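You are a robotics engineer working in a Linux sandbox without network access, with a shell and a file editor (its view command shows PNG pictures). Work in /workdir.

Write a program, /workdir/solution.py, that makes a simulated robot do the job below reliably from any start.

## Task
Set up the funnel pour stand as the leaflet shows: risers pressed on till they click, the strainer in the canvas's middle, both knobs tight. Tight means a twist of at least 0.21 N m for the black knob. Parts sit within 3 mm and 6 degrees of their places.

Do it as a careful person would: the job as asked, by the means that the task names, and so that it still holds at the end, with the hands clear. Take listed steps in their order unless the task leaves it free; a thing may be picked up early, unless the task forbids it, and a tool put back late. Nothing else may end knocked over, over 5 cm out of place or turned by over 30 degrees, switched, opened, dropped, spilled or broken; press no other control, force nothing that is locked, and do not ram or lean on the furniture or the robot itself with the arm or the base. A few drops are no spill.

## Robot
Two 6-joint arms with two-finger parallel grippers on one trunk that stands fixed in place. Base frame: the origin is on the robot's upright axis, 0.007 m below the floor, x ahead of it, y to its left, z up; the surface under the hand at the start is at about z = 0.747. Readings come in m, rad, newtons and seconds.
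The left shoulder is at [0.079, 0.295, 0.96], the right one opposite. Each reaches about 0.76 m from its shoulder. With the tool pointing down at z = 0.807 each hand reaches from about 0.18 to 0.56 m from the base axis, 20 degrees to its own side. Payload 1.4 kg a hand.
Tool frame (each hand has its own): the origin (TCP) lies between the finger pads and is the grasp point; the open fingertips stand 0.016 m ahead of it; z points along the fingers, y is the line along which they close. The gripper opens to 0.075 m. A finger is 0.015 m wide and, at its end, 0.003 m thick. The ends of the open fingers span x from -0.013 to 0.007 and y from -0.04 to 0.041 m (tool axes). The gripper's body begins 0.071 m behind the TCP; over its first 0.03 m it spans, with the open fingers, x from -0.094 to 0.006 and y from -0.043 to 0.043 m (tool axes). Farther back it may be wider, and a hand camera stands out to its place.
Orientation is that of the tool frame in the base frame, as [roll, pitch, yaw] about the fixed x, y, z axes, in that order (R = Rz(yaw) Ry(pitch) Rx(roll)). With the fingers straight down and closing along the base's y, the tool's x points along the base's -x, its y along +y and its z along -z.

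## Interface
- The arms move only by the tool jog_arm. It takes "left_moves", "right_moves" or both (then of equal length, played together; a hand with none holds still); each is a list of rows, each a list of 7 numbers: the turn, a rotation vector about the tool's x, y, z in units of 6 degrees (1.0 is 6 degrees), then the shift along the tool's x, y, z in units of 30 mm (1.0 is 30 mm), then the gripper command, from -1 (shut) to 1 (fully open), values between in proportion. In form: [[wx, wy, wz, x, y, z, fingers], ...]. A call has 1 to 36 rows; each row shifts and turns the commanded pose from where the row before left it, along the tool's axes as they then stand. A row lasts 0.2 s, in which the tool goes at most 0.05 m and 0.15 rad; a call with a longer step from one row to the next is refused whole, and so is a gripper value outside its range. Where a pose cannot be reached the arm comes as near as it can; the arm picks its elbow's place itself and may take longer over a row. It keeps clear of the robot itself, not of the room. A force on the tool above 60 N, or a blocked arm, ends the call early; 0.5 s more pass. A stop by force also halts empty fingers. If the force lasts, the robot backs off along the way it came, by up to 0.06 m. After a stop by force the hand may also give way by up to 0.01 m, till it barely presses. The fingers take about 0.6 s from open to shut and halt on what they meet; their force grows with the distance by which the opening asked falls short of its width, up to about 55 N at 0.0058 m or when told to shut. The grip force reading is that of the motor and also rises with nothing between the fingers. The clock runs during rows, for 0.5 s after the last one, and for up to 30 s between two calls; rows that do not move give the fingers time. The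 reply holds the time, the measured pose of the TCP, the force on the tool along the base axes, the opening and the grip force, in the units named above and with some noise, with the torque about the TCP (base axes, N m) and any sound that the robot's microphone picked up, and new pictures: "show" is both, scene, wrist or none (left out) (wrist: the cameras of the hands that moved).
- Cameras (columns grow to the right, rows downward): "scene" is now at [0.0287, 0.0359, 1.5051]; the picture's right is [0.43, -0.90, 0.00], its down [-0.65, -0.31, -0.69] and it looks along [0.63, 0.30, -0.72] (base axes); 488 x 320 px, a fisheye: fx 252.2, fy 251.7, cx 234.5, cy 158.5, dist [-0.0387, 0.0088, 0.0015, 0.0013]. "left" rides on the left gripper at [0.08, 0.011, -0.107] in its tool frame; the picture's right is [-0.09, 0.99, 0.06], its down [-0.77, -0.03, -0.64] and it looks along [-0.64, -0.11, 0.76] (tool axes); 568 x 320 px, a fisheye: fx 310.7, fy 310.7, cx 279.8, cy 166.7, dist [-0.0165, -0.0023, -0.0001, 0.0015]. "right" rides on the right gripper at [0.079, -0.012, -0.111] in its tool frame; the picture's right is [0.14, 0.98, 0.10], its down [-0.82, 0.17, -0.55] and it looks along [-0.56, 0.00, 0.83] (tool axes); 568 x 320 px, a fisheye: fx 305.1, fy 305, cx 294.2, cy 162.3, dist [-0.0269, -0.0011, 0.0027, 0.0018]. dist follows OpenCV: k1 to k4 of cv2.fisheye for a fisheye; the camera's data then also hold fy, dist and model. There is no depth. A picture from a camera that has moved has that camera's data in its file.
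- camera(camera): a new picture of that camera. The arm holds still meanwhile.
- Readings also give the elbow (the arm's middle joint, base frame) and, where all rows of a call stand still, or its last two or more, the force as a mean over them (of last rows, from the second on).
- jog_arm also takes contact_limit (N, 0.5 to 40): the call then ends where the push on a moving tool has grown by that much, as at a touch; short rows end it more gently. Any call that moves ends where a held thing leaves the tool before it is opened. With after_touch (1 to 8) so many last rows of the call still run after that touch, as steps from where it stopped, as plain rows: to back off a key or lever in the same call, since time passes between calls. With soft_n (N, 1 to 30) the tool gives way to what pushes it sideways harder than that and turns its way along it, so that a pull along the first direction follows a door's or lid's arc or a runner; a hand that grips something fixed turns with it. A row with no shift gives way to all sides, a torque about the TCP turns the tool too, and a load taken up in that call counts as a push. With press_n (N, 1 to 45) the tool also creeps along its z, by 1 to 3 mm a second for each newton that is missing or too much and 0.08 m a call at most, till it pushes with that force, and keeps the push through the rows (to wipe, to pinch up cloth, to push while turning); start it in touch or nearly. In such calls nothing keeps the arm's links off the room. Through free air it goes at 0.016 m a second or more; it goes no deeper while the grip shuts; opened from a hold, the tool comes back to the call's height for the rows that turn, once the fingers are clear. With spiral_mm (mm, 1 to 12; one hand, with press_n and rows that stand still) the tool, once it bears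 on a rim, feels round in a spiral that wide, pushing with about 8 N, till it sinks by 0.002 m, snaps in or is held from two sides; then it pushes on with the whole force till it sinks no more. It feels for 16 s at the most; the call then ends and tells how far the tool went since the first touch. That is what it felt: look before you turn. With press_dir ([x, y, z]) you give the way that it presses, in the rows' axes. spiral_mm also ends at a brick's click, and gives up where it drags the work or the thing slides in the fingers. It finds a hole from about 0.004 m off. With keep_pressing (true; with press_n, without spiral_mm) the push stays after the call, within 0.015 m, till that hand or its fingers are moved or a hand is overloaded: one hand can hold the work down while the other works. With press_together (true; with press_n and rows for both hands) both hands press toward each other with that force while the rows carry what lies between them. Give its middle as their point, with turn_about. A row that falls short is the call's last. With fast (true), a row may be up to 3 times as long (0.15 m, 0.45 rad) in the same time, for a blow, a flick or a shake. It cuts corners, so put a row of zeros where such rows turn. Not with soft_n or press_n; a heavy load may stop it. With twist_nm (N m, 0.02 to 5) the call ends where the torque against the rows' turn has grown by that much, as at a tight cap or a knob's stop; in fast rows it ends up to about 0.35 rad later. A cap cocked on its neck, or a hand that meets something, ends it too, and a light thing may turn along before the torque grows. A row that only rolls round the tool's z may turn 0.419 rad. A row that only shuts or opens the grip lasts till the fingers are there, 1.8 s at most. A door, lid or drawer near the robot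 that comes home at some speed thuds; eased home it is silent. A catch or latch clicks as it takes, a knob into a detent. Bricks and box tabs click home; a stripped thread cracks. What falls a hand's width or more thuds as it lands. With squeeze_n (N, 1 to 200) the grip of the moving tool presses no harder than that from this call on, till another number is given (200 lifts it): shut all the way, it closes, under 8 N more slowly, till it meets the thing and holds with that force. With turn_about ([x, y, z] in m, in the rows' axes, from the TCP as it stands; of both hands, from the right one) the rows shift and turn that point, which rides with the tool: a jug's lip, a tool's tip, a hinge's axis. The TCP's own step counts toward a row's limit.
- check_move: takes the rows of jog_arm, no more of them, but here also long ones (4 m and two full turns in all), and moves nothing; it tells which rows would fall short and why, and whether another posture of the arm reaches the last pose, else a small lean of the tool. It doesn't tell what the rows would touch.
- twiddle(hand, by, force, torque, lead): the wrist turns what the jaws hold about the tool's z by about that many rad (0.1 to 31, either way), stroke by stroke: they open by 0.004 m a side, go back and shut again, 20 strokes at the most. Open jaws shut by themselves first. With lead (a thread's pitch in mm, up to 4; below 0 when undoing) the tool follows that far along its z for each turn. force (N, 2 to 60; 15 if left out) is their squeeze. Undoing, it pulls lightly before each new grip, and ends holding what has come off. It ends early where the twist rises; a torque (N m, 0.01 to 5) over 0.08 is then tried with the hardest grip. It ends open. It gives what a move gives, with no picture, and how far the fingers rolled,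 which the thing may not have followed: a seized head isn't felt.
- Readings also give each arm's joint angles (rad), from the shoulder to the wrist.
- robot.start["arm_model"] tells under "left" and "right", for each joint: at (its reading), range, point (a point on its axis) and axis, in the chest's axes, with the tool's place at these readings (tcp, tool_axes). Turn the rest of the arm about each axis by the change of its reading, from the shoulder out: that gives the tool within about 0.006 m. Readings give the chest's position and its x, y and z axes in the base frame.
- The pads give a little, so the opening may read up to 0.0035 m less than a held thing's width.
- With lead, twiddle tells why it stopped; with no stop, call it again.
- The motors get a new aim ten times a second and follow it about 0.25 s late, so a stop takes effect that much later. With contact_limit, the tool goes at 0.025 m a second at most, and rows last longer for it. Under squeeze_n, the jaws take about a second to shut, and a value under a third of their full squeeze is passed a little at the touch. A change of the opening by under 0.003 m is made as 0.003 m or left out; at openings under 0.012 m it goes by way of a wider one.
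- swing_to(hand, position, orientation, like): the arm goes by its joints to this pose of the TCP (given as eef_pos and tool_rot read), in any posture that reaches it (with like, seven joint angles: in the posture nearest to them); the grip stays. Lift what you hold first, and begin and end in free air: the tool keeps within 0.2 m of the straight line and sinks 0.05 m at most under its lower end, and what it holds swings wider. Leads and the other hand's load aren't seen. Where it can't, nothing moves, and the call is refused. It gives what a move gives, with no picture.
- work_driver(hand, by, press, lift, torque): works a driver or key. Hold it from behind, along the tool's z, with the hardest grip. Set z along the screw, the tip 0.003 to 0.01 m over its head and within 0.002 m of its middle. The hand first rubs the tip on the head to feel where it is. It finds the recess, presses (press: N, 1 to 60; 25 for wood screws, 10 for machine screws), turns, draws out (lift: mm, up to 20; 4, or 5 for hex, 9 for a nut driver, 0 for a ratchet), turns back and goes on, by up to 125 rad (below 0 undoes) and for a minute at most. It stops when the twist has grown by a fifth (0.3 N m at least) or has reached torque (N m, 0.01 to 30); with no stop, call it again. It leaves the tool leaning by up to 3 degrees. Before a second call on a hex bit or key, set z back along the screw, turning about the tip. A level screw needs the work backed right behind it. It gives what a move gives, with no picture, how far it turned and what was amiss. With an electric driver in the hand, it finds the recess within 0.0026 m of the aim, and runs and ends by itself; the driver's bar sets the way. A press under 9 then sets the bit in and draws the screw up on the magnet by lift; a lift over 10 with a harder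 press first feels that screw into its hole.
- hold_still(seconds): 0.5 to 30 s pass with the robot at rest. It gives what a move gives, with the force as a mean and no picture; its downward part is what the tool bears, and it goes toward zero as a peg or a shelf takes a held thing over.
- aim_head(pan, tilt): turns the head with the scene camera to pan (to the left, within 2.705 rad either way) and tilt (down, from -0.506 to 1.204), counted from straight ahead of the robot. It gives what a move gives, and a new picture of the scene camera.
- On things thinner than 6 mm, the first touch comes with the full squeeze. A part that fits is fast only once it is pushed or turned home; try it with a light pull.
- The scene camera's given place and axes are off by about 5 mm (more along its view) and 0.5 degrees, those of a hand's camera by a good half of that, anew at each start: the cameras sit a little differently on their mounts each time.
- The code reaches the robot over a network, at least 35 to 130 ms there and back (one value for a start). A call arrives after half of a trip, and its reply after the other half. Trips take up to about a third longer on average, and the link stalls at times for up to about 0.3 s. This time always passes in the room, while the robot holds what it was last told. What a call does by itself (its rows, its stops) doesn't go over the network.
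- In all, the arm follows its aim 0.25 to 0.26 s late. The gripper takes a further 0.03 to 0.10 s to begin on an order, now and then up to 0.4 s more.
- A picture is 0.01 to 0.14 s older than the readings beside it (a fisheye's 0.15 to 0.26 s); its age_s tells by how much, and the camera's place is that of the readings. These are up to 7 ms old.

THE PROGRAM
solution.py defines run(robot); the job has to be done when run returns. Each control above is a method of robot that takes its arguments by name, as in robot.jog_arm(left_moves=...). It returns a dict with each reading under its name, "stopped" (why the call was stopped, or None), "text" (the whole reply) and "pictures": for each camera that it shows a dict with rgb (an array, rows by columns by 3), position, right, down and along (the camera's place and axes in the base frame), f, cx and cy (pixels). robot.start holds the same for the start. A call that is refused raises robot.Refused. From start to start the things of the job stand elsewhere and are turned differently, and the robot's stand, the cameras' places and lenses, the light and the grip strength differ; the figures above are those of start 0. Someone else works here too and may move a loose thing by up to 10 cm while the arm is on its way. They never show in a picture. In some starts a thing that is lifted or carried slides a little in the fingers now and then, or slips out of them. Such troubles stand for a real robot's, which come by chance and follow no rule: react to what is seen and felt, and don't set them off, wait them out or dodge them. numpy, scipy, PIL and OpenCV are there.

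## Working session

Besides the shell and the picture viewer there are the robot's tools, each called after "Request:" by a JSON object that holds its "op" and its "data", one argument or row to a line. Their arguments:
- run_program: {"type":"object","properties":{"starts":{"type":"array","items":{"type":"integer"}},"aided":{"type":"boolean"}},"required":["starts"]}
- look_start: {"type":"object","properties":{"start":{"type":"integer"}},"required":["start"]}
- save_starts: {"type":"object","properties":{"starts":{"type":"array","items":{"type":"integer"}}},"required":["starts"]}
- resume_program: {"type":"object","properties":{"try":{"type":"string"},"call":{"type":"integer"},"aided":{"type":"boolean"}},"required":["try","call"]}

Start 0 reads:
clock: 0.0
left_eef_pos: [0.3217, 0.2272, 1.0134]
left_tool_rot: [-3.128, -0.002, 3.137]
left_wrist_force: [0.6, 0.3, -0.1]
left_moment: [-0.03, 0.0, -0.02]
left_gripper_width: 0.075
left_gripper_force: 0.0
left_joint angles: [0.227, 0.168, 0.0, 1.51, 1.463, 1.555, 0.222]
left_elbow: [0.1219, 0.286, 1.22]
right_eef_pos: [0.3156, -0.0973, 0.9623]
right_tool_rot: [3.133, -0.009, -3.128]
right_wrist_force: [-0.3, 0.3, -0.7]
right_moment: [-0.02, 0.01, 0.0]
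right_gripper_width: 0.075
right_gripper_force: 0.1
right_joint angles: [0.592, 0.349, 0.0, 1.485, 1.309, 1.559, 0.578]
right_elbow: [0.1521, -0.238, 1.2079]
chest position: [0.0, 0.0001, 0.96]
chest axes: [[1.0, 0.0, 0.0], [0.0, 1.0, 0.0], [0.0, 0.0, 1.0]]
head pan, tilt: [0.449, 0.803]
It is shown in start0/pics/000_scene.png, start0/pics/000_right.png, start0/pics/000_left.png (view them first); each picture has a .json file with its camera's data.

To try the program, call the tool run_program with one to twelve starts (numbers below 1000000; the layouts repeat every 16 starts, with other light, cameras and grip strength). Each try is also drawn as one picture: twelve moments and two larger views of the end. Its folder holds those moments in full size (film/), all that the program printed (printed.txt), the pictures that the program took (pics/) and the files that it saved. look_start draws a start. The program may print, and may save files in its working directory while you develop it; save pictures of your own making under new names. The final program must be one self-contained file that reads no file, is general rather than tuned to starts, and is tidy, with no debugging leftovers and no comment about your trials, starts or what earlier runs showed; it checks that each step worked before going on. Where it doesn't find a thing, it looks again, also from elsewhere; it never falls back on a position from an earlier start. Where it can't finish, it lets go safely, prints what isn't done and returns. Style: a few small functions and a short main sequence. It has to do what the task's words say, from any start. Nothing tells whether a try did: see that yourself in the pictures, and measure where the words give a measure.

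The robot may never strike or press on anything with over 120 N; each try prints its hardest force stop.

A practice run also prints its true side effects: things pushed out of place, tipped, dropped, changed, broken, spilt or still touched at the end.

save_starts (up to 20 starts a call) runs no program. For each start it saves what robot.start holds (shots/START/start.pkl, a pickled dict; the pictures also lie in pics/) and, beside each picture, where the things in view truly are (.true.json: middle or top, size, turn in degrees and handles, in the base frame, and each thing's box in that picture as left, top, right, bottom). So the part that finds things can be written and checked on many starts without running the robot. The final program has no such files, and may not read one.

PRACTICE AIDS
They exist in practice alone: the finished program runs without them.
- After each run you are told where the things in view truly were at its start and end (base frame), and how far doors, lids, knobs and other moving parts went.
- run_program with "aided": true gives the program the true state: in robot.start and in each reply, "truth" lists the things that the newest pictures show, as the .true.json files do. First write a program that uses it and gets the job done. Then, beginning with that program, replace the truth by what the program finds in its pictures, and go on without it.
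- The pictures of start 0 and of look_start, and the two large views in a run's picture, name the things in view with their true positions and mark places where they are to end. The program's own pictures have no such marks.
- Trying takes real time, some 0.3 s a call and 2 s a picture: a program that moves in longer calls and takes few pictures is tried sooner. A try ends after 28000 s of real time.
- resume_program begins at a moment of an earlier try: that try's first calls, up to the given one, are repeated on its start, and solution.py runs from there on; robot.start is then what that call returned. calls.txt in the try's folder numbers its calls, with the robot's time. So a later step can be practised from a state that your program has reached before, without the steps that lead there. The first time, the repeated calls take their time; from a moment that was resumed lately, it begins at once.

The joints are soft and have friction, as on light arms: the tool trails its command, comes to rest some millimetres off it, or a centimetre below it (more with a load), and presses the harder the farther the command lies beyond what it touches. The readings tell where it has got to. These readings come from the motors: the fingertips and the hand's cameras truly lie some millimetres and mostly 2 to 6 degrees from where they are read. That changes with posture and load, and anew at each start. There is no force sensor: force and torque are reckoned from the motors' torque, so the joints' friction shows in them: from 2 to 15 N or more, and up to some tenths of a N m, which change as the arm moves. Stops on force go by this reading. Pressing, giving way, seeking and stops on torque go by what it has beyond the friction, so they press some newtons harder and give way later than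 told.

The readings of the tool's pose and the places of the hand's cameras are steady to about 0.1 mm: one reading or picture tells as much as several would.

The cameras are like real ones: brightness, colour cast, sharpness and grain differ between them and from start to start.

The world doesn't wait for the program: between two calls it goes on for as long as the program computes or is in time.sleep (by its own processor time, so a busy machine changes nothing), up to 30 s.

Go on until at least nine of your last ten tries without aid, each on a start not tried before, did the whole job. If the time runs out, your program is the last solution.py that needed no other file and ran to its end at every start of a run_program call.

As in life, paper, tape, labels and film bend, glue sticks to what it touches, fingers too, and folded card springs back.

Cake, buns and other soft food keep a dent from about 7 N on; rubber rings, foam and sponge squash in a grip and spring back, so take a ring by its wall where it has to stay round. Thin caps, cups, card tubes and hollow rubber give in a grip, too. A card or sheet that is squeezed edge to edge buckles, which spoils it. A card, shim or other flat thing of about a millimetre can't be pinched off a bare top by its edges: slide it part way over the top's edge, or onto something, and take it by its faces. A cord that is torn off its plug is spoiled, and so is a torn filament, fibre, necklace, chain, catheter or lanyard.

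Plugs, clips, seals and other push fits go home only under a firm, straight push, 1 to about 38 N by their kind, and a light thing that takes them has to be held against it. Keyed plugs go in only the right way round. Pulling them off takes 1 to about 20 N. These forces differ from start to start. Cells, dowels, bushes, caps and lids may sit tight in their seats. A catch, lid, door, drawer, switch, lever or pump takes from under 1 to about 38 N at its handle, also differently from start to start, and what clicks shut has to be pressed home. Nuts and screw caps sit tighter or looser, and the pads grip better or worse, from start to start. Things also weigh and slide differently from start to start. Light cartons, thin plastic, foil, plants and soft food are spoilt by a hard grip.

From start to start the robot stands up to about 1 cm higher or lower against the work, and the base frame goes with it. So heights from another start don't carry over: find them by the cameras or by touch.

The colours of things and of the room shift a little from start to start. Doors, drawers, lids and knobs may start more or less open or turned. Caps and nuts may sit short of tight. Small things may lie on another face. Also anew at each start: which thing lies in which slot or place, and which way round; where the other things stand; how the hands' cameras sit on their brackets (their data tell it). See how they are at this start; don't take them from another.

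```bash
cd /workdir; ls -laR . | head -50; cat start0/pics/*.json; nproc; python3 -c "import cv2, scipy, numpy; print(cv2.__version__, scipy.__version__, numpy.__version__)"
```

```text
.:
total 16
drwxr-xr-x  4 agent agent 4096 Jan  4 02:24 .
drwxr-xr-x 22 root  root  4096 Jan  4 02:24 ..
drwxr-xr-x  2 agent agent 4096 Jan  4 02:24 pics
drwxr-xr-x  3 agent agent 4096 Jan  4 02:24 start0

./pics:
total 8
drwxr-xr-x 2 agent agent 4096 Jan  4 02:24 .
drwxr-xr-x 4 agent agent 4096 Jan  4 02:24 ..

./start0:
total 12
drwxr-xr-x 3 agent agent 4096 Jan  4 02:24 .
drwxr-xr-x 4 agent agent 4096 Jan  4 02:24 ..
drwxr-xr-x 2 agent agent 4096 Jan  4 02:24 pics

./start0/pics:
total 864
drwxr-xr-x 2 agent agent   4096 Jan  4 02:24 .
drwxr-xr-x 3 agent agent   4096 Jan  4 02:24 ..
-rw-r--r-- 1 agent agent    276 Jan  1  1970 000_left.json
-rw-r--r-- 1 agent agent 305943 Jan  1  1970 000_left.png
-rw-r--r-- 1 agent agent    275 Jan  1  1970 000_right.json
-rw-r--r-- 1 agent agent 291298 Jan  1  1970 000_right.png
-rw-r--r-- 1 agent agent    274 Jan  1  1970 000_scene.json
-rw-r--r-- 1 agent agent 260271 Jan  1  1970 000_scene.png
{"position": [0.2418, 0.2412, 1.119], "right": [0.0939, 0.9926, -0.0769], "down": [0.767, -0.0229, 0.6413], "along": [0.6348, -0.1191, -0.7634], "f": 310.7, "cx": 279.8, "cy": 166.7, "fy": 310.7, "dist": [-0.0165, -0.0023, -0.0001, 0.0015], "model": "fisheye", "age_s": 0.231}{"position": [0.2388, -0.1103, 1.0737], "right": [-0.1568, 0.9835, -0.0904], "down": [0.8211, 0.1806, 0.5414], "along": [0.5488, 0.0107, -0.8359], "f": 305.1, "cx": 294.2, "cy": 162.3, "fy": 305.0, "dist": [-0.0269, -0.0011, 0.0027, 0.0018], "model": "fisheye", "age_s": 0.2}{"position": [0.0287, 0.0359, 1.5051], "right": [0.4331, -0.9013, 0.0], "down": [-0.6484, -0.3115, -0.6947], "along":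 [0.6261, 0.3009, -0.7193], "f": 252.2, "cx": 234.5, "cy": 158.5, "fy": 251.7, "dist": [-0.0387, 0.0088, 0.0015, 0.0013], "model": "fisheye", "age_s": 0.221}2
4.12.0 1.16.1 2.3.5
```

View /workdir/start0/pics/000_scene.png

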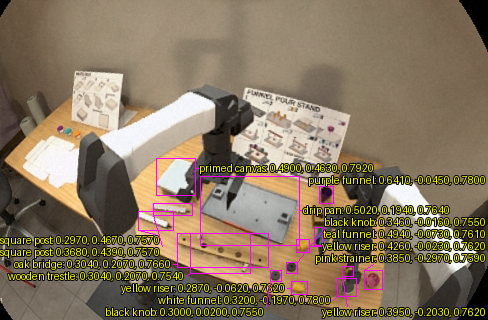

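View /workdir/start0/pics/000_right.png

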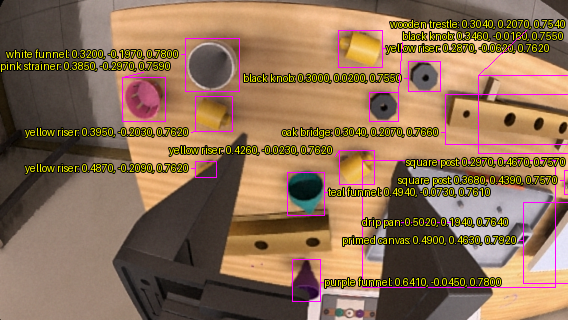

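View /workdir/start0/pics/000_left.png

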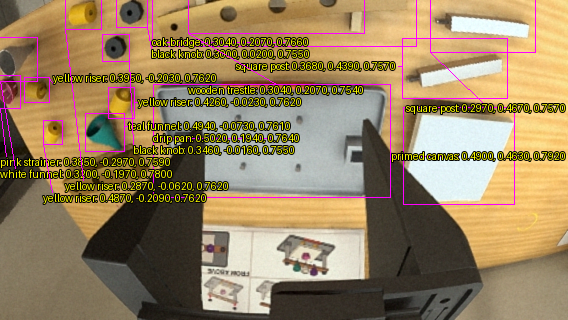

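Request:
{"op": "save_starts", "data": {
  "starts": [0,1,2,3,4,5,6,7,8,9,10,11,12,13,14,15]
}}

```text
shots/0: start.pkl, pics/000_scene.true.json, pics/000_right.true.json, pics/000_left.true.json
shots/1: start.pkl, pics/000_scene.true.json, pics/000_right.true.json, pics/000_left.true.json
shots/2: start.pkl, pics/000_scene.true.json, pics/000_right.true.json, pics/000_left.true.json
shots/3: start.pkl, pics/000_scene.true.json, pics/000_right.true.json, pics/000_left.true.json
shots/4: start.pkl, pics/000_scene.true.json, pics/000_right.true.json, pics/000_left.true.json
shots/5: start.pkl, pics/000_scene.true.json, pics/000_right.true.json, pics/000_left.true.json
shots/6: start.pkl, pics/000_scene.true.json, pics/000_right.true.json, pics/000_left.true.json
shots/7: start.pkl, pics/000_scene.true.json, pics/000_right.true.json, pics/000_left.true.json
shots/8: start.pkl, pics/000_scene.true.json, pics/000_right.true.json, pics/000_left.true.json
shots/9: start.pkl, pics/000_scene.true.json, pics/000_right.true.json, pics/000_left.true.json
shots/10: start.pkl, pics/000_scene.true.json, pics/000_right.true.json, pics/000_left.true.json
shots/11: start.pkl, pics/000_scene.true.json, pics/000_right.true.json, pics/000_left.true.json
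shots/12: start.pkl, pics/000_scene.true.json, pics/000_right.true.json, pics/000_left.true.json
shots/13: start.pkl, pics/000_scene.true.json, pics/000_right.true.json, pics/000_left.true.json
shots/14: start.pkl, pics/000_scene.true.json, pics/000_right.true.json, pics/000_left.true.json
shots/15: start.pkl, pics/000_scene.true.json, pics/000_right.true.json, pics/000_left.true.json
```

Request:
{"op": "look_start", "data": {
  "start": 1
}}

```text
clock: 0.0
left_eef_pos: [0.2669, 0.0419, 0.9565]
left_tool_rot: [-3.123, -0.003, 3.124]
left_wrist_force: [-0.1, 0.9, 0.1]
left_moment: [-0.02, -0.02, 0.0]
left_gripper_width: 0.0752
left_gripper_force: 0.1
left_joint angles: [0.794, 0.332, 0.0, 1.531, 1.269, 1.555, 0.775]
left_elbow: [0.1339, 0.2239, 1.21]
right_eef_pos: [0.3412, -0.2017, 0.9529]
right_tool_rot: [-3.133, 0.0, -3.133]
right_wrist_force: [-0.6, -1.1, 0.1]
right_moment: [0.01, -0.01, 0.01]
right_gripper_width: 0.0752
right_gripper_force: 0.1
right_joint angles: [0.298, 0.265, 0.0, 1.632, 1.246, 1.58, 0.29]
right_elbow: [0.1451, -0.274, 1.2149]
chest position: [0.0, 0.0, 0.96]
chest axes: [[1.0, -0.0002, 0.0], [0.0002, 1.0, 0.0], [0.0, 0.0, 1.0]]
head pan, tilt: [-0.478, 1.066]
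pictures: runs/002_start1/pics/000_scene.png, runs/002_start1/pics/000_right.png, runs/002_start1/pics/000_left.png
```

```bash
cd /workdir; ls shots/0/pics; cat shots/0/pics/000_scene.true.json; echo; python3 -c "
import pickle
d=pickle.load(open('shots/0/start.pkl','rb'))
for k,v in d.items():
    if k=='pictures':
        for c,p in v.items(): print(c,{kk:(vv if kk!='rgb' else vv.shape) for kk,vv in p.items()})
    else: print(k,repr(v))
"
python3 -c "
from PIL import Image
W=Image.new('RGB',(488*4,320*4))
for i in range(16):
    W.paste(Image.open(f'shots/{i}/pics/000_scene.png'),(488*(i%4),320*(i//4)))
W.save('/tmp/all.png')
"
```

```text
000_left.json
000_left.png
000_left.true.json
000_right.json
000_right.png
000_right.true.json
000_scene.json
000_scene.png
000_scene.true.json
{"time_s": 0.0, "things": [{"name": "drip pan", "centre": [0.502, 0.194, 0.764], "size": [0.31, 0.19, 0.034], "yaw": -89.0, "tilt": 0, "foot_top_z": [0.747, 0.781], "box": [200, 176, 299, 245]}, {"name": "primed canvas", "centre": [0.49, 0.463, 0.792], "size": [0.15, 0.15, 0.017], "yaw": 92.0, "tilt": 0, "foot_top_z": [0.783, 0.8], "box": [156, 158, 195, 195]}, {"name": "pink strainer", "centre": [0.385, -0.297, 0.759], "size": [0.052, 0.051, 0.025], "yaw": 6.0, "tilt": 0, "foot_top_z": [0.747, 0.771], "box": [364, 270, 382, 289]}, {"name": "square post", "centre": [0.297, 0.467, 0.757], "size": [0.02, 0.02, 0.142], "yaw": 98.0, "tilt": 90, "foot_top_z": [0.747, 0.767], "box": [138, 211, 173, 230]}, {"name": "square post", "centre": [0.368, 0.439, 0.757], "size": [0.02, 0.02, 0.142], "yaw": 109.0, "tilt": 90, "foot_top_z": [0.747, 0.767], "box": [153, 203, 192, 215]}, {"name": "oak bridge", "centre": [0.304, 0.207, 0.766], "size": [0.29, 0.036, 0.01], "yaw": 100.0, "tilt": 0, "foot_top_z":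 [0.761, 0.771], "box": [177, 233, 268, 267]}, {"name": "purple funnel", "centre": [0.641, -0.045, 0.78], "size": [0.046, 0.046, 0.066], "yaw": 94.0, "tilt": 0, "foot_top_z": [0.747, 0.813], "box": [319, 186, 333, 203]}, {"name": "white funnel", "centre": [0.32, -0.197, 0.78], "size": [0.046, 0.046, 0.066], "yaw": -167.0, "tilt": 0, "foot_top_z": [0.747, 0.813], "box": [337, 278, 356, 296]}, {"name": "teal funnel", "centre": [0.494, -0.073, 0.761], "size": [0.046, 0.046, 0.066], "yaw": 157.0, "tilt": 71, "foot_top_z": [0.724, 0.799], "box": [314, 227, 322, 245]}, {"name": "yellow riser", "centre": [0.426, -0.023, 0.762], "size": [0.03, 0.03, 0.039], "yaw": 141.0, "tilt": 91, "foot_top_z": [0.746, 0.777], "box": [296, 239, 309, 252]}, {"name": "yellow riser", "centre": [0.395, -0.203, 0.762], "size": [0.03, 0.03, 0.039], "yaw": 76.0, "tilt": 91, "foot_top_z": [0.746, 0.777], "box": [342, 266, 353, 276]}, {"name": "yellow riser", "centre": [0.287, -0.062, 0.762], "size": [0.03, 0.03, 0.039], "yaw": -94.0, "tilt": 91, "foot_top_z": [0.746, 0.777], "box": [291, 281, 307, 294]}, {"name": "yellow riser", "centre": [0.487, -0.209, 0.762], "size": [0.03, 0.03, 0.039], "yaw": -49.0, "tilt": 91, "foot_top_z": [0.746, 0.777]}, {"name": "black knob", "centre": [0.3, 0.02, 0.755], "size": [0.032, 0.032, 0.016], "yaw": -145.0, "tilt": 0, "foot_top_z": [0.747, 0.763], "box": [270, 270, 281, 281]}, {"name": "black knob", "centre": [0.346, -0.016, 0.755], "size": [0.032, 0.032, 0.016], "yaw": 168.0, "tilt": 0, "foot_top_z": [0.747, 0.763], "box": [286, 262, 297, 273]}, {"name": "wooden trestle", "centre": [0.304, 0.207, 0.754], "size": [0.192, 0.06, 0.014], "yaw": -90.0, "tilt": 0, "foot_top_z": [0.747, 0.761], "box": [190, 233, 250, 273]}]}
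stopped None
text 'clock: 0.0\nleft_eef_pos: [0.3217, 0.2272, 1.0134]\nleft_tool_rot: [-3.128, -0.002, 3.137]\nleft_wrist_force: [0.6, 0.3, -0.1]\nleft_moment: [-0.03, 0.0, -0.02]\nleft_gripper_width: 0.075\nleft_gripper_force: 0.0\nleft_joint angles: [0.227, 0.168, 0.0, 1.51, 1.463, 1.555, 0.222]\nleft_elbow: [0.1219, 0.286, 1.22]\nright_eef_pos: [0.3156, -0.0973, 0.9623]\nright_tool_rot: [3.133, -0.009, -3.128]\nright_wrist_force: [-0.3, 0.3, -0.7]\nright_moment: [-0.02, 0.01, 0.0]\nright_gripper_width: 0.075\nright_gripper_force: 0.1\nright_joint angles: [0.592, 0.349, 0.0, 1.485, 1.309, 1.559, 0.578]\nright_elbow: [0.1521, -0.238, 1.2079]\nchest position: [0.0, 0.0001, 0.96]\nchest axes: [[1.0, 0.0, 0.0], [0.0, 1.0, 0.0], [0.0, 0.0, 1.0]]\nhead pan, tilt: [0.449, 0.803]'
clock 0.0
left_eef_pos [0.3217, 0.2272, 1.0134]
left_tool_rot [-3.128, -0.002, 3.137]
left_wrist_force [0.6, 0.3, -0.1]
left_moment [-0.03, 0.0, -0.02]
left_gripper_width 0.075
left_gripper_force 0.0
left_joint angles [0.227, 0.168, 0.0, 1.51, 1.463, 1.555, 0.222]
left_elbow [0.1219, 0.286, 1.22]
right_eef_pos [0.3156, -0.0973, 0.9623]
right_tool_rot [3.133, -0.009, -3.128]
right_wrist_force [-0.3, 0.3, -0.7]
right_moment [-0.02, 0.01, 0.0]
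right_gripper_width 0.075
right_gripper_force 0.1
right_joint angles [0.592, 0.349, 0.0, 1.485, 1.309, 1.559, 0.578]
right_elbow [0.1521, -0.238, 1.2079]
chest position [0.0, 0.0001, 0.96]
chest axes [[1.0, 0.0, 0.0], [0.0, 1.0, 0.0], [0.0, 0.0, 1.0]]
head pan, tilt [0.449, 0.803]
scene {'position': array([0.0287, 0.0359, 1.5051]), 'right': array([ 0.4331, -0.9013,  0.    ]), 'down': array([-0.6484, -0.3115, -0.6947]), 'along': array([ 0.6261,  0.3009, -0.7193]), 'f': 252.2, 'cx': 234.5, 'cy': 158.5, 'fy': 251.7, 'dist': array([-0.0387,  0.0088,  0.0015,  0.0013]), 'model': 'fisheye', 'age_s': 0.221, 'rgb': (320, 488, 3)}
right {'position': array([ 0.2388, -0.1103,  1.0737]), 'right': array([-0.1568,  0.9835, -0.0904]), 'down': array([0.8211, 0.1806, 0.5414]), 'along': array([ 0.5488,  0.0107, -0.8359]), 'f': 305.1, 'cx': 294.2, 'cy': 162.3, 'fy': 305.0, 'dist': array([-0.0269, -0.0011,  0.0027,  0.0018]), 'model': 'fisheye', 'age_s': 0.2, 'rgb': (320, 568, 3)}
left {'position': array([0.2418, 0.2412, 1.119 ]), 'right': array([ 0.0939,  0.9926, -0.0769]), 'down': array([ 0.767 , -0.0229,  0.6413]), 'along': array([ 0.6348, -0.1191, -0.7634]), 'f': 310.7, 'cx': 279.8, 'cy': 166.7, 'fy': 310.7, 'dist': array([-0.0165, -0.0023, -0.0001,  0.0015]), 'model': 'fisheye', 'age_s': 0.231, 'rgb': (320, 568, 3)}
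arm_model {'left': {'at': [0.22619, 0.1679, 0.0, 1.51023, 1.46241, 1.55596, 0.22148], 'range': [[-2.58309, 3.01942], [-1.53589, 2.05949], [0.0, 0.0], [0.03491, 3.05433], [-1.53589, 1.53589], [0.03491, 3.10669], [-2.05949, 2.05949]], 'point': [[0.06, 0.3, -0.0409], [0.0795, 0.2955, 0.0], [0.0795, 0.2955, 0.0], [0.1225, 0.2856, 0.2603], [0.3661, 0.2295, 0.2937], [0.4047, 0.2207, 0.2197], [0.3661, 0.229, 0.1844]], 'axis': [[0.0, 0.0, -1.0], [0.2243, 0.9745, 0.0], [0.0, 0.0, 0.0], [0.2243, 0.9745, 0.0], [0.2243, 0.9745, 0.0], [0.9745, -0.2243, 0.0009], [0.0025, 0.0147, 0.9999]], 'slides': [False, False, False, False, False, False, False], 'tcp': [0.3218, 0.2273, 0.0535], 'tool_axes': [[-1.0, 0.0048, 0.0024], [0.0047, 0.9999, -0.0147], [-0.0025, -0.0147, -0.9999]]}, 'right': {'at': [0.59079, 0.34941, 0.0, 1.4844, 1.3097, 1.55893, 0.57683], 'range': [[-2.58309, 3.01942], [-1.53589, 2.05949], [0.0, 0.0], [0.03491, 3.05433], [-1.53589, 1.53589], [0.03491, 3.10669], [-2.05949, 2.05949]], 'point': [[0.06, -0.3, -0.0409], [0.0766, -0.2888, 0.0], [0.0766, -0.2888, 0.0], [0.1517, -0.2385, 0.248], [0.3611, -0.098, 0.2422], [0.3938, -0.0761, 0.1682], [0.3607, -0.0978, 0.133]], 'axis': [[0.0, 0.0, 1.0], [-0.5571, 0.8305, 0.0], [0.0, 0.0, 0.0], [-0.5571, 0.8305, 0.0], [-0.5571, 0.8305, 0.0], [-0.8305, -0.5571, 0.002], [-0.0082, 0.0088, -0.9999]], 'slides': [False, False, False, False, False, False, False], 'tcp': [0.3156, -0.0973, 0.0023], 'tool_axes': [[-0.9999, -0.014, 0.0081], [-0.0139, 0.9999, 0.0089], [-0.0082, 0.0088, -0.9999]]}}
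```

View /tmp/all.png

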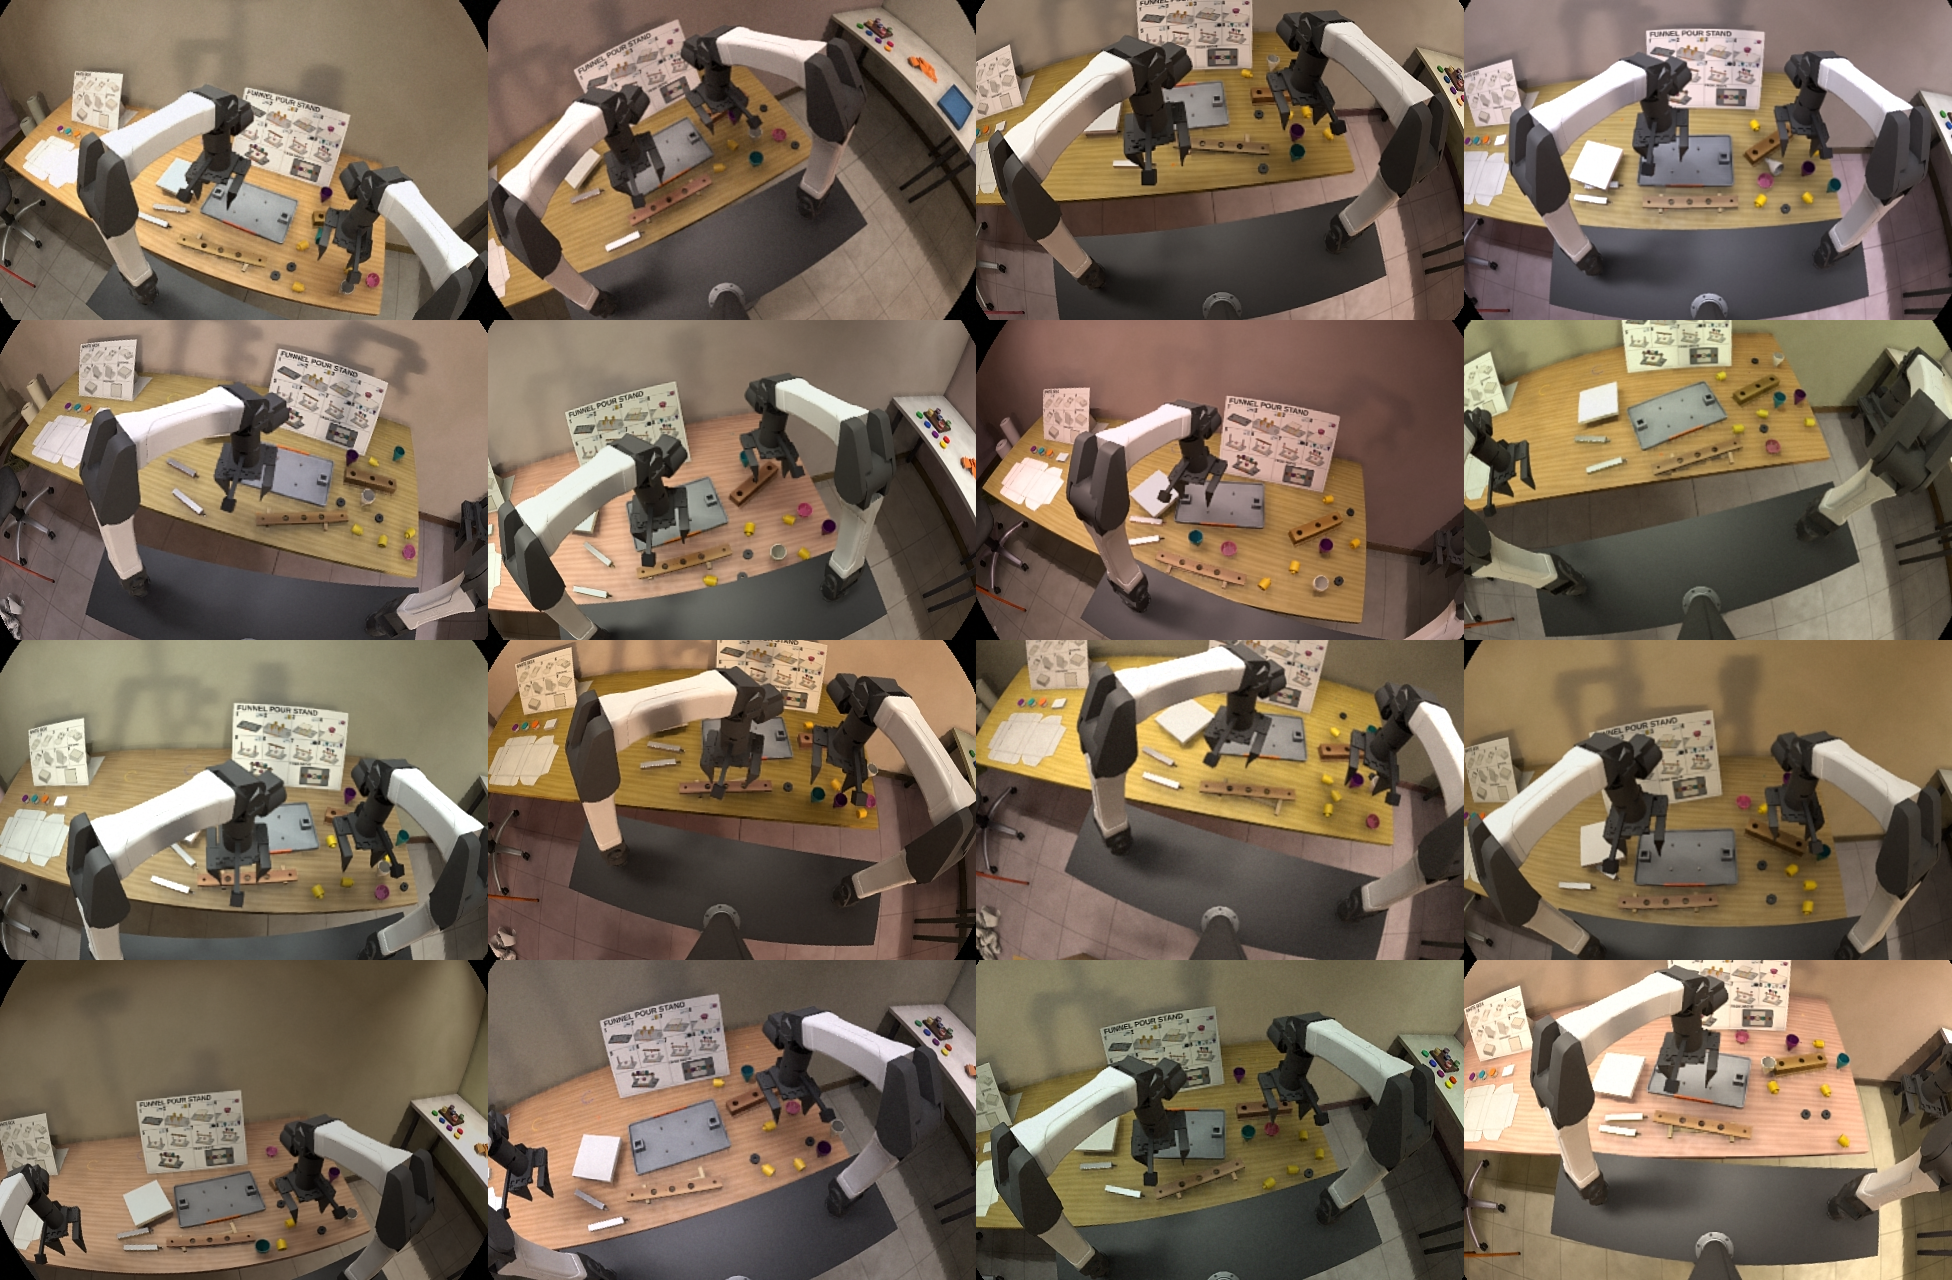

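```bash
cd /workdir; python3 -c "
import json,glob,pickle
T={}
for i in range(16):
    th={}
    for f in glob.glob(f'shots/{i}/pics/*.true.json'):
        for t in json.load(open(f))['things']:
            th[(t['name'],tuple(t['centre']))]=t
    for t in th.values(): T.setdefault(t['name'],[]).append((i,t))
for n,l in T.items():
    print(n,set(tuple(t['size']) for i,t in l), set(k for i,t in l for k in t))
    print('  ',' | '.join(f\"{i}:{t['centre'][0]:.2f},{t['centre'][1]:.2f},{t['centre'][2]:.3f} y{t['yaw']:.0f} t{t['tilt']}\" for i,t in l))
for i in range(16):
    d=pickle.load(open(f'shots/{i}/start.pkl','rb'))
    print(i,d['left_eef_pos'],d['right_eef_pos'],d['chest position'],[ (c,p['rgb'].shape[:2],p['f']) for c,p in d['pictures'].items()])
"
```

```text
drip pan {(0.31, 0.19, 0.034)} {'foot_top_z', 'box', 'yaw', 'size', 'name', 'centre', 'tilt'}
   0:0.50,0.19,0.764 y-89 t0 | 1:0.45,-0.01,0.755 y-84 t0 | 2:0.59,0.04,0.766 y88 t0 | 3:0.42,0.07,0.758 y-91 t0 | 4:0.54,-0.02,0.750 y83 t0 | 5:0.45,0.05,0.752 y-83 t0 | 6:0.50,0.25,0.755 y-73 t0 | 7:0.56,-0.06,0.757 y-79 t0 | 8:0.54,-0.10,0.761 y-88 t0 | 9:0.56,0.03,0.762 y-74 t0 | 10:0.56,0.04,0.763 y-77 t0 | 11:0.40,0.11,0.748 y-87 t0 | 12:0.56,-0.07,0.765 y-90 t0 | 13:0.45,0.03,0.753 y90 t0 | 14:0.46,0.03,0.751 y76 t0 | 15:0.47,0.08,0.760 y-97 t0
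primed canvas {(0.15, 0.15, 0.017)} {'foot_top_z', 'box', 'yaw', 'size', 'name', 'centre', 'tilt'}
   0:0.49,0.46,0.792 y92 t0 | 1:0.56,0.29,0.783 y-59 t0 | 2:0.59,0.32,0.794 y83 t0 | 3:0.39,0.37,0.786 y74 t0 | 4:0.70,0.25,0.778 y-161 t0 | 5:0.51,0.39,0.780 y164 t0 | 6:0.43,0.47,0.783 y162 t0 | 7:0.67,0.20,0.785 y89 t0 | 8:0.58,0.17,0.789 y61 t0 | 9:0.59,0.34,0.790 y-156 t0 | 10:0.52,0.31,0.791 y154 t0 | 11:0.42,0.38,0.776 y-73 t0 | 12:0.57,0.19,0.793 y110 t0 | 13:0.45,0.30,0.781 y157 t0 | 14:0.51,0.32,0.779 y79 t0 | 15:0.44,0.35,0.788 y-98 t0
pink strainer {(0.052, 0.051, 0.025)} {'foot_top_z', 'box', 'yaw', 'size', 'name', 'centre', 'tilt'}
   0:0.39,-0.30,0.759 y6 t0 | 1:0.34,-0.41,0.750 y-5 t0 | 2:0.54,-0.45,0.762 y41 t0 | 3:0.33,-0.19,0.753 y27 t0 | 4:0.31,-0.47,0.746 y-124 t0 | 5:0.35,-0.36,0.748 y-39 t0 | 6:0.34,0.16,0.751 y151 t0 | 7:0.35,-0.34,0.753 y-108 t0 | 8:0.26,-0.43,0.757 y-8 t0 | 9:0.40,-0.44,0.758 y-81 t0 | 10:0.36,-0.39,0.759 y162 t0 | 11:0.61,-0.08,0.744 y9 t0 | 12:0.72,-0.34,0.760 y-39 t0 | 13:0.42,-0.36,0.748 y-3 t0 | 14:0.40,-0.28,0.746 y-174 t0 | 15:0.63,-0.05,0.756 y-64 t0
square post {(0.02, 0.02, 0.142)} {'foot_top_z', 'box', 'yaw', 'size', 'name', 'centre', 'tilt'}
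   0:0.30,0.47,0.757 y98 t90 | 0:0.37,0.44,0.757 y109 t90 | 1:0.23,0.21,0.748 y91 t90 | 1:0.43,0.29,0.748 y85 t90 | 2:0.40,0.20,0.759 y81 t90 | 2:0.54,0.31,0.759 y81 t90 | 3:0.28,0.37,0.751 y85 t90 | 3:0.33,0.34,0.751 y93 t90 | 4:0.36,0.27,0.743 y63 t90 | 4:0.49,0.33,0.743 y70 t90 | 5:0.22,0.36,0.745 y76 t90 | 5:0.35,0.32,0.745 y47 t90 | 6:0.26,0.43,0.748 y124 t90 | 6:0.33,0.46,0.748 y106 t90 | 7:0.42,0.20,0.750 y93 t90 | 7:0.53,0.24,0.750 y71 t90 | 8:0.34,0.20,0.754 y72 t90 | 8:0.45,0.17,0.754 y44 t90 | 9:0.46,0.30,0.755 y87 t90 | 9:0.40,0.30,0.755 y106 t90 | 10:0.29,0.29,0.756 y88 t90 | 10:0.37,0.34,0.756 y78 t90 | 11:0.27,0.46,0.741 y95 t90 | 11:0.34,0.37,0.741 y67 t90 | 12:0.40,0.23,0.758 y85 t90 | 12:0.46,0.25,0.758 y97 t90 | 13:0.23,0.31,0.746 y90 t90 | 13:0.32,0.35,0.746 y51 t90 | 14:0.28,0.24,0.744 y70 t90 | 14:0.39,0.33,0.744 y83 t90 | 15:0.26,0.31,0.753 y86 t90 | 15:0.30,0.30,0.753 y95 t90
oak bridge {(0.29, 0.036, 0.01)} {'foot_top_z', 'box', 'yaw', 'size', 'name', 'centre', 'tilt'}
   0:0.30,0.21,0.766 y100 t0 | 1:0.29,0.02,0.757 y94 t0 | 2:0.42,-0.07,0.768 y76 t0 | 3:0.27,0.05,0.760 y90 t0 | 4:0.38,-0.09,0.752 y-78 t0 | 5:0.28,0.05,0.754 y94 t0 | 6:0.24,0.22,0.757 y96 t0 | 7:0.37,-0.09,0.759 y96 t0 | 8:0.36,-0.03,0.763 y90 t0 | 9:0.35,0.07,0.764 y103 t0 | 10:0.34,0.04,0.765 y102 t0 | 11:0.25,0.15,0.750 y96 t0 | 12:0.39,-0.01,0.767 y-98 t0 | 13:0.28,0.08,0.755 y82 t0 | 14:0.28,-0.00,0.753 y99 t0 | 15:0.30,0.06,0.762 y83 t0
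purple funnel {(0.046, 0.046, 0.066)} {'foot_top_z', 'box', 'yaw', 'size', 'name', 'centre', 'tilt'}
   0:0.64,-0.04,0.780 y94 t0 | 1:0.46,-0.29,0.771 y121 t0 | 2:0.41,-0.30,0.782 y19 t0 | 3:0.35,-0.33,0.774 y63 t0 | 4:0.62,-0.24,0.766 y-16 t0 | 5:0.25,-0.40,0.768 y-138 t0 | 6:0.43,-0.13,0.771 y145 t0 | 7:0.52,-0.51,0.773 y-156 t0 | 8:0.64,-0.41,0.777 y-163 t0 | 9:0.36,-0.30,0.778 y-23 t0 | 10:0.47,-0.30,0.779 y180 t0 | 11:0.68,-0.24,0.764 y61 t0 | 12:0.50,-0.51,0.781 y8 t0 | 13:0.23,-0.37,0.769 y-70 t0 | 14:0.64,-0.23,0.767 y1 t0 | 15:0.61,-0.22,0.776 y-94 t0
white funnel {(0.046, 0.046, 0.066)} {'foot_top_z', 'box', 'yaw', 'size', 'name', 'centre', 'tilt'}
   0:0.32,-0.20,0.780 y-167 t0 | 1:0.36,-0.32,0.771 y-126 t0 | 2:0.72,-0.31,0.782 y-8 t0 | 3:0.39,-0.22,0.755 y117 t71 | 4:0.47,-0.29,0.766 y77 t0 | 5:0.22,-0.22,0.768 y18 t0 | 6:0.30,-0.14,0.771 y90 t0 | 7:0.73,-0.51,0.773 y167 t0 | 8:0.33,-0.44,0.777 y-25 t0 | 9:0.51,-0.44,0.778 y74 t0 | 10:0.48,-0.38,0.779 y-49 t0 | 11:0.60,-0.27,0.764 y69 t0 | 12:0.31,-0.47,0.781 y80 t0 | 13:0.28,-0.45,0.769 y-6 t0 | 14:0.52,-0.38,0.767 y-164 t0 | 15:0.50,-0.13,0.776 y-71 t0
teal funnel {(0.046, 0.046, 0.066)} {'foot_top_z', 'box', 'yaw', 'size', 'name', 'centre', 'tilt'}
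   0:0.49,-0.07,0.761 y157 t71 | 1:0.28,-0.27,0.771 y-99 t0 | 2:0.34,-0.28,0.782 y-96 t0 | 3:0.29,-0.41,0.774 y-154 t0 | 4:0.69,-0.45,0.766 y-32 t0 | 5:0.58,-0.23,0.768 y170 t0 | 6:0.32,0.26,0.771 y-114 t0 | 7:0.51,-0.42,0.773 y135 t0 | 8:0.43,-0.56,0.777 y68 t0 | 9:0.36,-0.22,0.778 y-125 t0 | 10:0.70,-0.35,0.779 y154 t0 | 11:0.39,-0.31,0.764 y156 t0 | 12:0.31,-0.15,0.781 y167 t0 | 13:0.59,-0.27,0.769 y159 t0 | 14:0.38,-0.18,0.767 y-177 t0 | 15:0.56,-0.40,0.776 y-118 t0
yellow riser {(0.03, 0.03, 0.039)} {'foot_top_z', 'box', 'yaw', 'size', 'name', 'centre', 'tilt'}
   0:0.43,-0.02,0.762 y141 t91 | 0:0.40,-0.20,0.762 y76 t91 | 0:0.29,-0.06,0.762 y-94 t91 | 0:0.49,-0.21,0.762 y-49 t91 | 1:0.67,-0.31,0.753 y117 t91 | 1:0.38,-0.24,0.753 y19 t91 | 1:0.61,-0.20,0.753 y173 t91 | 1:0.32,-0.17,0.753 y-106 t91 | 2:0.50,-0.30,0.764 y62 t91 | 2:0.70,-0.21,0.764 y-128 t91 | 2:0.50,-0.38,0.764 y-177 t91 | 2:0.41,-0.43,0.764 y-156 t91 | 3:0.26,-0.16,0.756 y139 t91 | 3:0.55,-0.18,0.756 y-159 t91 | 3:0.26,-0.33,0.756 y-143 t91 | 3:0.44,-0.39,0.756 y-80 t91 | 4:0.34,-0.36,0.748 y-14 t91 | 4:0.38,-0.47,0.748 y127 t91 | 4:0.65,-0.34,0.748 y-115 t91 | 4:0.36,-0.27,0.748 y-116 t91 | 5:0.33,-0.30,0.750 y49 t91 | 5:0.20,-0.01,0.750 y64 t91 | 5:0.20,-0.31,0.750 y-150 t91 | 5:0.33,-0.17,0.750 y153 t91 | 6:0.50,-0.25,0.753 y-39 t91 | 6:0.27,0.01,0.753 y-21 t91 | 6:0.34,-0.06,0.753 y179 t91 | 6:0.65,-0.12,0.753 y125 t91 | 7:0.48,-0.35,0.755 y63 t91 | 7:0.42,-0.52,0.755 y-104 t91 | 7:0.69,-0.26,0.755 y108 t91 | 7:0.44,-0.25,0.755 y-90 t91 | 8:0.46,-0.30,0.759 y-171 t91 | 8:0.32,-0.33,0.759 y-103 t91 | 8:0.30,-0.23,0.759 y-160 t91 | 8:0.38,-0.50,0.759 y-92 t91 | 9:0.35,-0.41,0.760 y-69 t91 | 9:0.68,-0.20,0.760 y-55 t91 | 9:0.51,-0.23,0.760 y-175 t91 | 9:0.43,-0.30,0.760 y-136 t91 | 10:0.67,-0.21,0.761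 y55 t91 | 10:0.35,-0.22,0.761 y-176 t91 | 10:0.46,-0.21,0.761 y-100 t91 | 10:0.41,-0.24,0.761 y44 t91 | 11:0.23,-0.25,0.746 y167 t91 | 11:0.35,-0.21,0.746 y-54 t91 | 11:0.30,-0.27,0.746 y-93 t91 | 11:0.58,-0.14,0.746 y125 t91 | 12:0.31,-0.22,0.763 y-10 t91 | 12:0.38,-0.28,0.763 y-85 t91 | 12:0.47,-0.36,0.763 y-48 t91 | 12:0.64,-0.52,0.763 y-57 t91 | 13:0.38,-0.26,0.751 y99 t91 | 13:0.23,-0.29,0.751 y11 t91 | 13:0.60,-0.17,0.751 y-114 t91 | 13:0.25,-0.20,0.751 y29 t91 | 14:0.24,-0.30,0.749 y-103 t91 | 14:0.27,-0.41,0.749 y-25 t91 | 14:0.21,-0.20,0.749 y113 t91 | 14:0.35,-0.38,0.749 y-20 t91 | 15:0.43,-0.15,0.758 y-157 t91 | 15:0.27,-0.38,0.758 y-130 t91 | 15:0.65,-0.33,0.758 y93 t91 | 15:0.44,-0.34,0.758 y-156 t91
black knob {(0.032, 0.032, 0.016)} {'foot_top_z', 'box', 'yaw', 'size', 'name', 'centre', 'tilt'}
   0:0.30,0.02,0.755 y-145 t0 | 0:0.35,-0.02,0.755 y168 t0 | 1:0.28,-0.44,0.746 y-90 t0 | 1:0.47,-0.42,0.746 y-11 t0 | 2:0.52,-0.21,0.757 y-149 t0 | 2:0.33,-0.18,0.757 y-24 t0 | 3:0.24,-0.24,0.749 y111 t0 | 3:0.60,-0.34,0.749 y137 t0 | 4:0.46,-0.21,0.741 y65 t0 | 4:0.42,-0.35,0.741 y145 t0 | 5:0.26,-0.14,0.743 y-47 t0 | 5:0.19,-0.10,0.743 y54 t0 | 6:0.35,-0.21,0.746 y57 t0 | 6:0.63,-0.22,0.746 y22 t0 | 7:0.76,-0.43,0.748 y-148 t0 | 7:0.43,-0.34,0.748 y-18 t0 | 8:0.27,-0.53,0.752 y-85 t0 | 8:0.61,-0.48,0.752 y-141 t0 | 9:0.68,-0.40,0.753 y32 t0 | 9:0.39,-0.13,0.753 y-111 t0 | 10:0.53,-0.38,0.754 y-92 t0 | 10:0.78,-0.25,0.754 y174 t0 | 11:0.38,-0.12,0.739 y169 t0 | 11:0.27,-0.14,0.739 y-38 t0 | 12:0.47,-0.28,0.756 y-63 t0 | 12:0.31,-0.37,0.756 y144 t0 | 13:0.29,-0.36,0.744 y-8 t0 | 13:0.30,-0.18,0.744 y123 t0 | 14:0.21,-0.34,0.742 y131 t0 | 14:0.58,-0.33,0.742 y-145 t0 | 15:0.35,-0.26,0.751 y-59 t0 | 15:0.36,-0.33,0.751 y-3 t0
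wooden trestle {(0.192, 0.06, 0.014)} {'foot_top_z', 'box', 'yaw', 'size', 'name', 'centre', 'tilt'}
   0:0.30,0.21,0.754 y-90 t0 | 1:0.29,0.02,0.745 y-86 t0 | 2:0.43,-0.06,0.756 y-96 t0 | 3:0.27,0.05,0.748 y-90 t0 | 4:0.37,-0.07,0.740 y-85 t0 | 5:0.27,0.07,0.742 y-91 t0 | 6:0.23,0.22,0.745 y-82 t0 | 8:0.37,-0.04,0.751 y-88 t0 | 9:0.37,0.07,0.752 y-65 t0 | 10:0.33,0.02,0.753 y-93 t0 | 12:0.41,-0.01,0.755 y-86 t0 | 14:0.27,-0.02,0.741 y-83 t0 | 15:0.28,0.06,0.750 y-90 t0
funnel stand {(0.2, 0.06, 0.036)} {'foot_top_z', 'box', 'yaw', 'size', 'name', 'centre', 'tilt'}
   11:0.47,-0.17,0.749 y-117 t0
wooden rest {(0.07, 0.07, 0.05)} {'foot_top_z', 'yaw', 'size', 'name', 'centre', 'tilt'}
   13:0.46,0.30,0.761 y-106 t0
0 [0.3217, 0.2272, 1.0134] [0.3156, -0.0973, 0.9623] [0.0, 0.0001, 0.96] [('scene', (320, 488), 252.2), ('right', (320, 568), 305.1), ('left', (320, 568), 310.7)]
1 [0.2669, 0.0419, 0.9565] [0.3412, -0.2017, 0.9529] [0.0, 0.0, 0.96] [('scene', (320, 488), 251.5), ('right', (320, 568), 299.4), ('left', (320, 568), 309.2)]
2 [0.2654, 0.0643, 0.9988] [0.319, -0.2341, 1.0042] [0.0001, 0.0001, 0.9598] [('scene', (320, 488), 277.6), ('right', (320, 568), 316.0), ('left', (320, 568), 283.9)]
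3 [0.3156, 0.1005, 0.9577] [0.3206, -0.2289, 0.9572] [-0.0001, -0.0002, 0.96] [('scene', (320, 488), 256.1), ('right', (320, 568), 312.1), ('left', (320, 568), 312.5)]
4 [0.3195, 0.0866, 0.9498] [0.2239, -0.5031, 1.0084] [-0.0, 0.0001, 0.9599] [('scene', (320, 488), 269.2), ('right', (320, 568), 323.4), ('left', (320, 568), 290.5)]
5 [0.2676, 0.0598, 0.9518] [0.3806, -0.2247, 0.9513] [0.0, -0.0001, 0.96] [('scene', (320, 488), 266.7), ('right', (320, 568), 310.4), ('left', (320, 568), 299.9)]
6 [0.3566, 0.2619, 0.955] [0.3543, -0.4784, 0.9544] [-0.0001, -0.0, 0.96] [('scene', (320, 488), 255.6), ('right', (320, 568), 290.6), ('left', (320, 568), 312.0)]
7 [0.3028, 0.3881, 0.9557] [0.1957, -0.5177, 1.0154] [-0.0001, 0.0001, 0.9599] [('scene', (320, 488), 259.9), ('right', (320, 568), 289.5), ('left', (320, 568), 301.5)]
8 [0.2733, -0.003, 0.9622] [0.28, -0.2787, 0.9585] [-0.0, 0.0001, 0.96] [('scene', (320, 488), 275.5), ('right', (320, 568), 298.4), ('left', (320, 568), 322.6)]
9 [0.2689, 0.0413, 0.9622] [0.282, -0.1755, 1.019] [0.0, -0.0, 0.9599] [('scene', (320, 488), 254.0), ('right', (320, 568), 313.1), ('left', (320, 568), 301.2)]
10 [0.3192, 0.0881, 0.9638] [0.3275, -0.2194, 0.9978] [-0.0001, 0.0, 0.9601] [('scene', (320, 488), 263.2), ('right', (320, 568), 282.1), ('left', (320, 568), 299.7)]
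11 [0.2911, 0.1689, 0.9922] [0.354, -0.1688, 0.9464] [0.0001, -0.0001, 0.9599] [('scene', (320, 488), 274.7), ('right', (320, 568), 316.0), ('left', (320, 568), 326.7)]
12 [0.3066, 0.3797, 0.9619] [0.2936, -0.2639, 0.964] [0.0001, 0.0, 0.9598] [('scene', (320, 488), 252.2), ('right', (320, 568), 288.4), ('left', (320, 568), 317.2)]
13 [0.2908, 0.4125, 0.9503] [0.2948, -0.2611, 0.9514] [-0.0002, 0.0001, 0.9599] [('scene', (320, 488), 266.6), ('right', (320, 568), 317.9), ('left', (320, 568), 301.4)]
14 [0.2641, 0.0563, 0.9532] [0.3054, -0.2489, 0.9722] [-0.0001, 0.0001, 0.9601] [('scene', (320, 488), 251.4), ('right', (320, 568), 300.4), ('left', (320, 568), 308.3)]
15 [0.3212, 0.0803, 0.9604] [0.2494, -0.4786, 0.9899] [0.0, -0.0002, 0.96] [('scene', (320, 488), 266.9), ('right', (320, 568), 295.8), ('left', (320, 568), 289.0)]
```

View /workdir/runs/002_start1/pics/000_left.png

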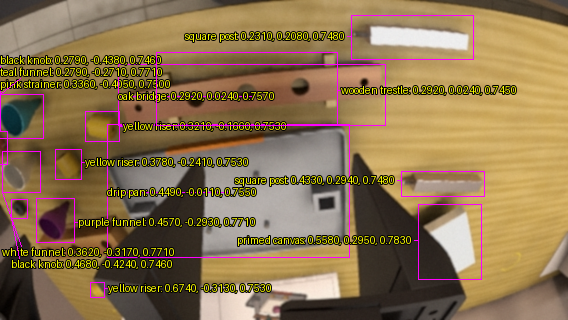

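```bash
mkdir -p /workdir/dev; cd /workdir; cat > dev/base0.py <<'EOF'
import numpy as np, cv2, pickle, time
from scipy.spatial.transform import Rotation as Rot
np.set_printoptions(precision=4, suppress=True, linewidth=200)
def unit(v):
    v=np.asarray(v,float); return v/np.linalg.norm(v)
def rv(v): return cv2.Rodrigues(np.asarray(v,float))[0]
def logr(R): return Rot.from_matrix(R).as_rotvec()
def pose(R=np.eye(3),p=(0,0,0)):
    T=np.eye(4);T[:3,:3]=R;T[:3,3]=p;return T
inv=np.linalg.inv
DOWN=np.diag([-1.,1,-1])
def Rz(a): return rv([0,0,np.radians(a)])
def Ry(a): return rv([0,np.radians(a),0])
def Rx(a): return rv([np.radians(a),0,0])
LOG=[]
def rd(r,h): return pose(Rot.from_euler('xyz',r[h+'_tool_rot']).as_matrix(),r[h+'_eef_pos'])
class Hand:
    def __init__(s,robot,h):
        s.robot=robot;s.h=h;s.r=robot.start;s.cmd=rd(s.r,h);s.g=1.0
    @property
    def T(s): return rd(s.r,s.h)
    def rows(s,T,step=0.04,ang=0.13,nmin=1):
        A=s.cmd; w=logr(A[:3,:3].T@T[:3,:3]); d=T[:3,3]-A[:3,3]
        n=max(nmin,int(np.ceil(max(np.linalg.norm(d)/step,np.linalg.norm(w)/ang))))
        out=[]
        for i in range(n):
            R=A[:3,:3]@rv(w*i/n)
            out.append([*map(float,w/n/np.radians(6)),*map(float,R.T@d/n/0.03),s.g])
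        return out
    def jog(s,rows,tag='',**k):
        k.setdefault('show','none')
        s.r=s.robot.jog_arm(**{s.h+'_moves':rows},**k)
        LOG.append((tag,s.h,s.cmd.copy(),s.r))
        return s.r
    def go(s,T,step=0.04,ang=0.13,still=0,tag='',**k):
        rows=s.rows(T,step,ang)+[[0,0,0,0,0,0,s.g]]*still
        s.cmd=T.copy()
        while len(rows)>36:
            s.jog(rows[:36]); rows=rows[36:]
        s.jog(rows,tag,**k)
        s.rep(tag)
        return s.r
    def rep(s,tag=''):
        E=s.T
        print(tag,s.h,'t',s.r['clock'],'p',E[:3,3],'err mm',np.round((E[:3,3]-s.cmd[:3,3])*1000,1),'deg',np.round(np.degrees(logr(E[:3,:3]@s.cmd[:3,:3].T)),1),'F',s.r[s.h+'_wrist_force'],'w',s.r[s.h+'_gripper_width'],s.r['stopped'])
    def grip(s,g,n=1,**k):
        s.g=g; s.jog([[0,0,0,0,0,0,g]]*n,'grip',**k); s.rep('grip'); return s.r
    def pic(s,tag=''):
        r=s.robot.camera(camera=s.h); LOG.append((tag,s.h,s.cmd.copy(),r)); return r
def save(): pickle.dump(LOG,open('log.pkl','wb'))
def truth(r):
    return r['truth']
EOF
cat > dev/e1.py <<'EOF'
def run(robot):
    L=Hand(robot,'left');R=Hand(robot,'right')
    print(robot.start.get('truth'))
    print([a for a in dir(robot) if not a.startswith('_')])
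    R.go(pose(Rz(-50)@DOWN,[0.22,-0.52,1.0]))
    print(R.r['text'])
    L.go(pose(Rz(60)@DOWN,[0.18,0.55,1.0]))
    r=robot.aim_head(pan=0.15,tilt=0.95); LOG.append(('head','',None,r))
    print(r['text'])
    for x,y,z,t in [(0.5,0.2,0.9,55),(0.6,0.28,0.9,60),(0.6,0.2,0.9,60),(0.6,0.12,0.9,60),(0.62,0.12,0.96,60),(0.62,0.2,0.96,60),(0.62,0.28,0.96,60)]:
        L.go(pose(Ry(-t)@DOWN,[x,y,z]),still=2)
        r=L.pic()
    print(r['text'], r.keys())
    save()
EOF
cat dev/base0.py dev/e1.py > solution.py
```

```text
(no output)
```

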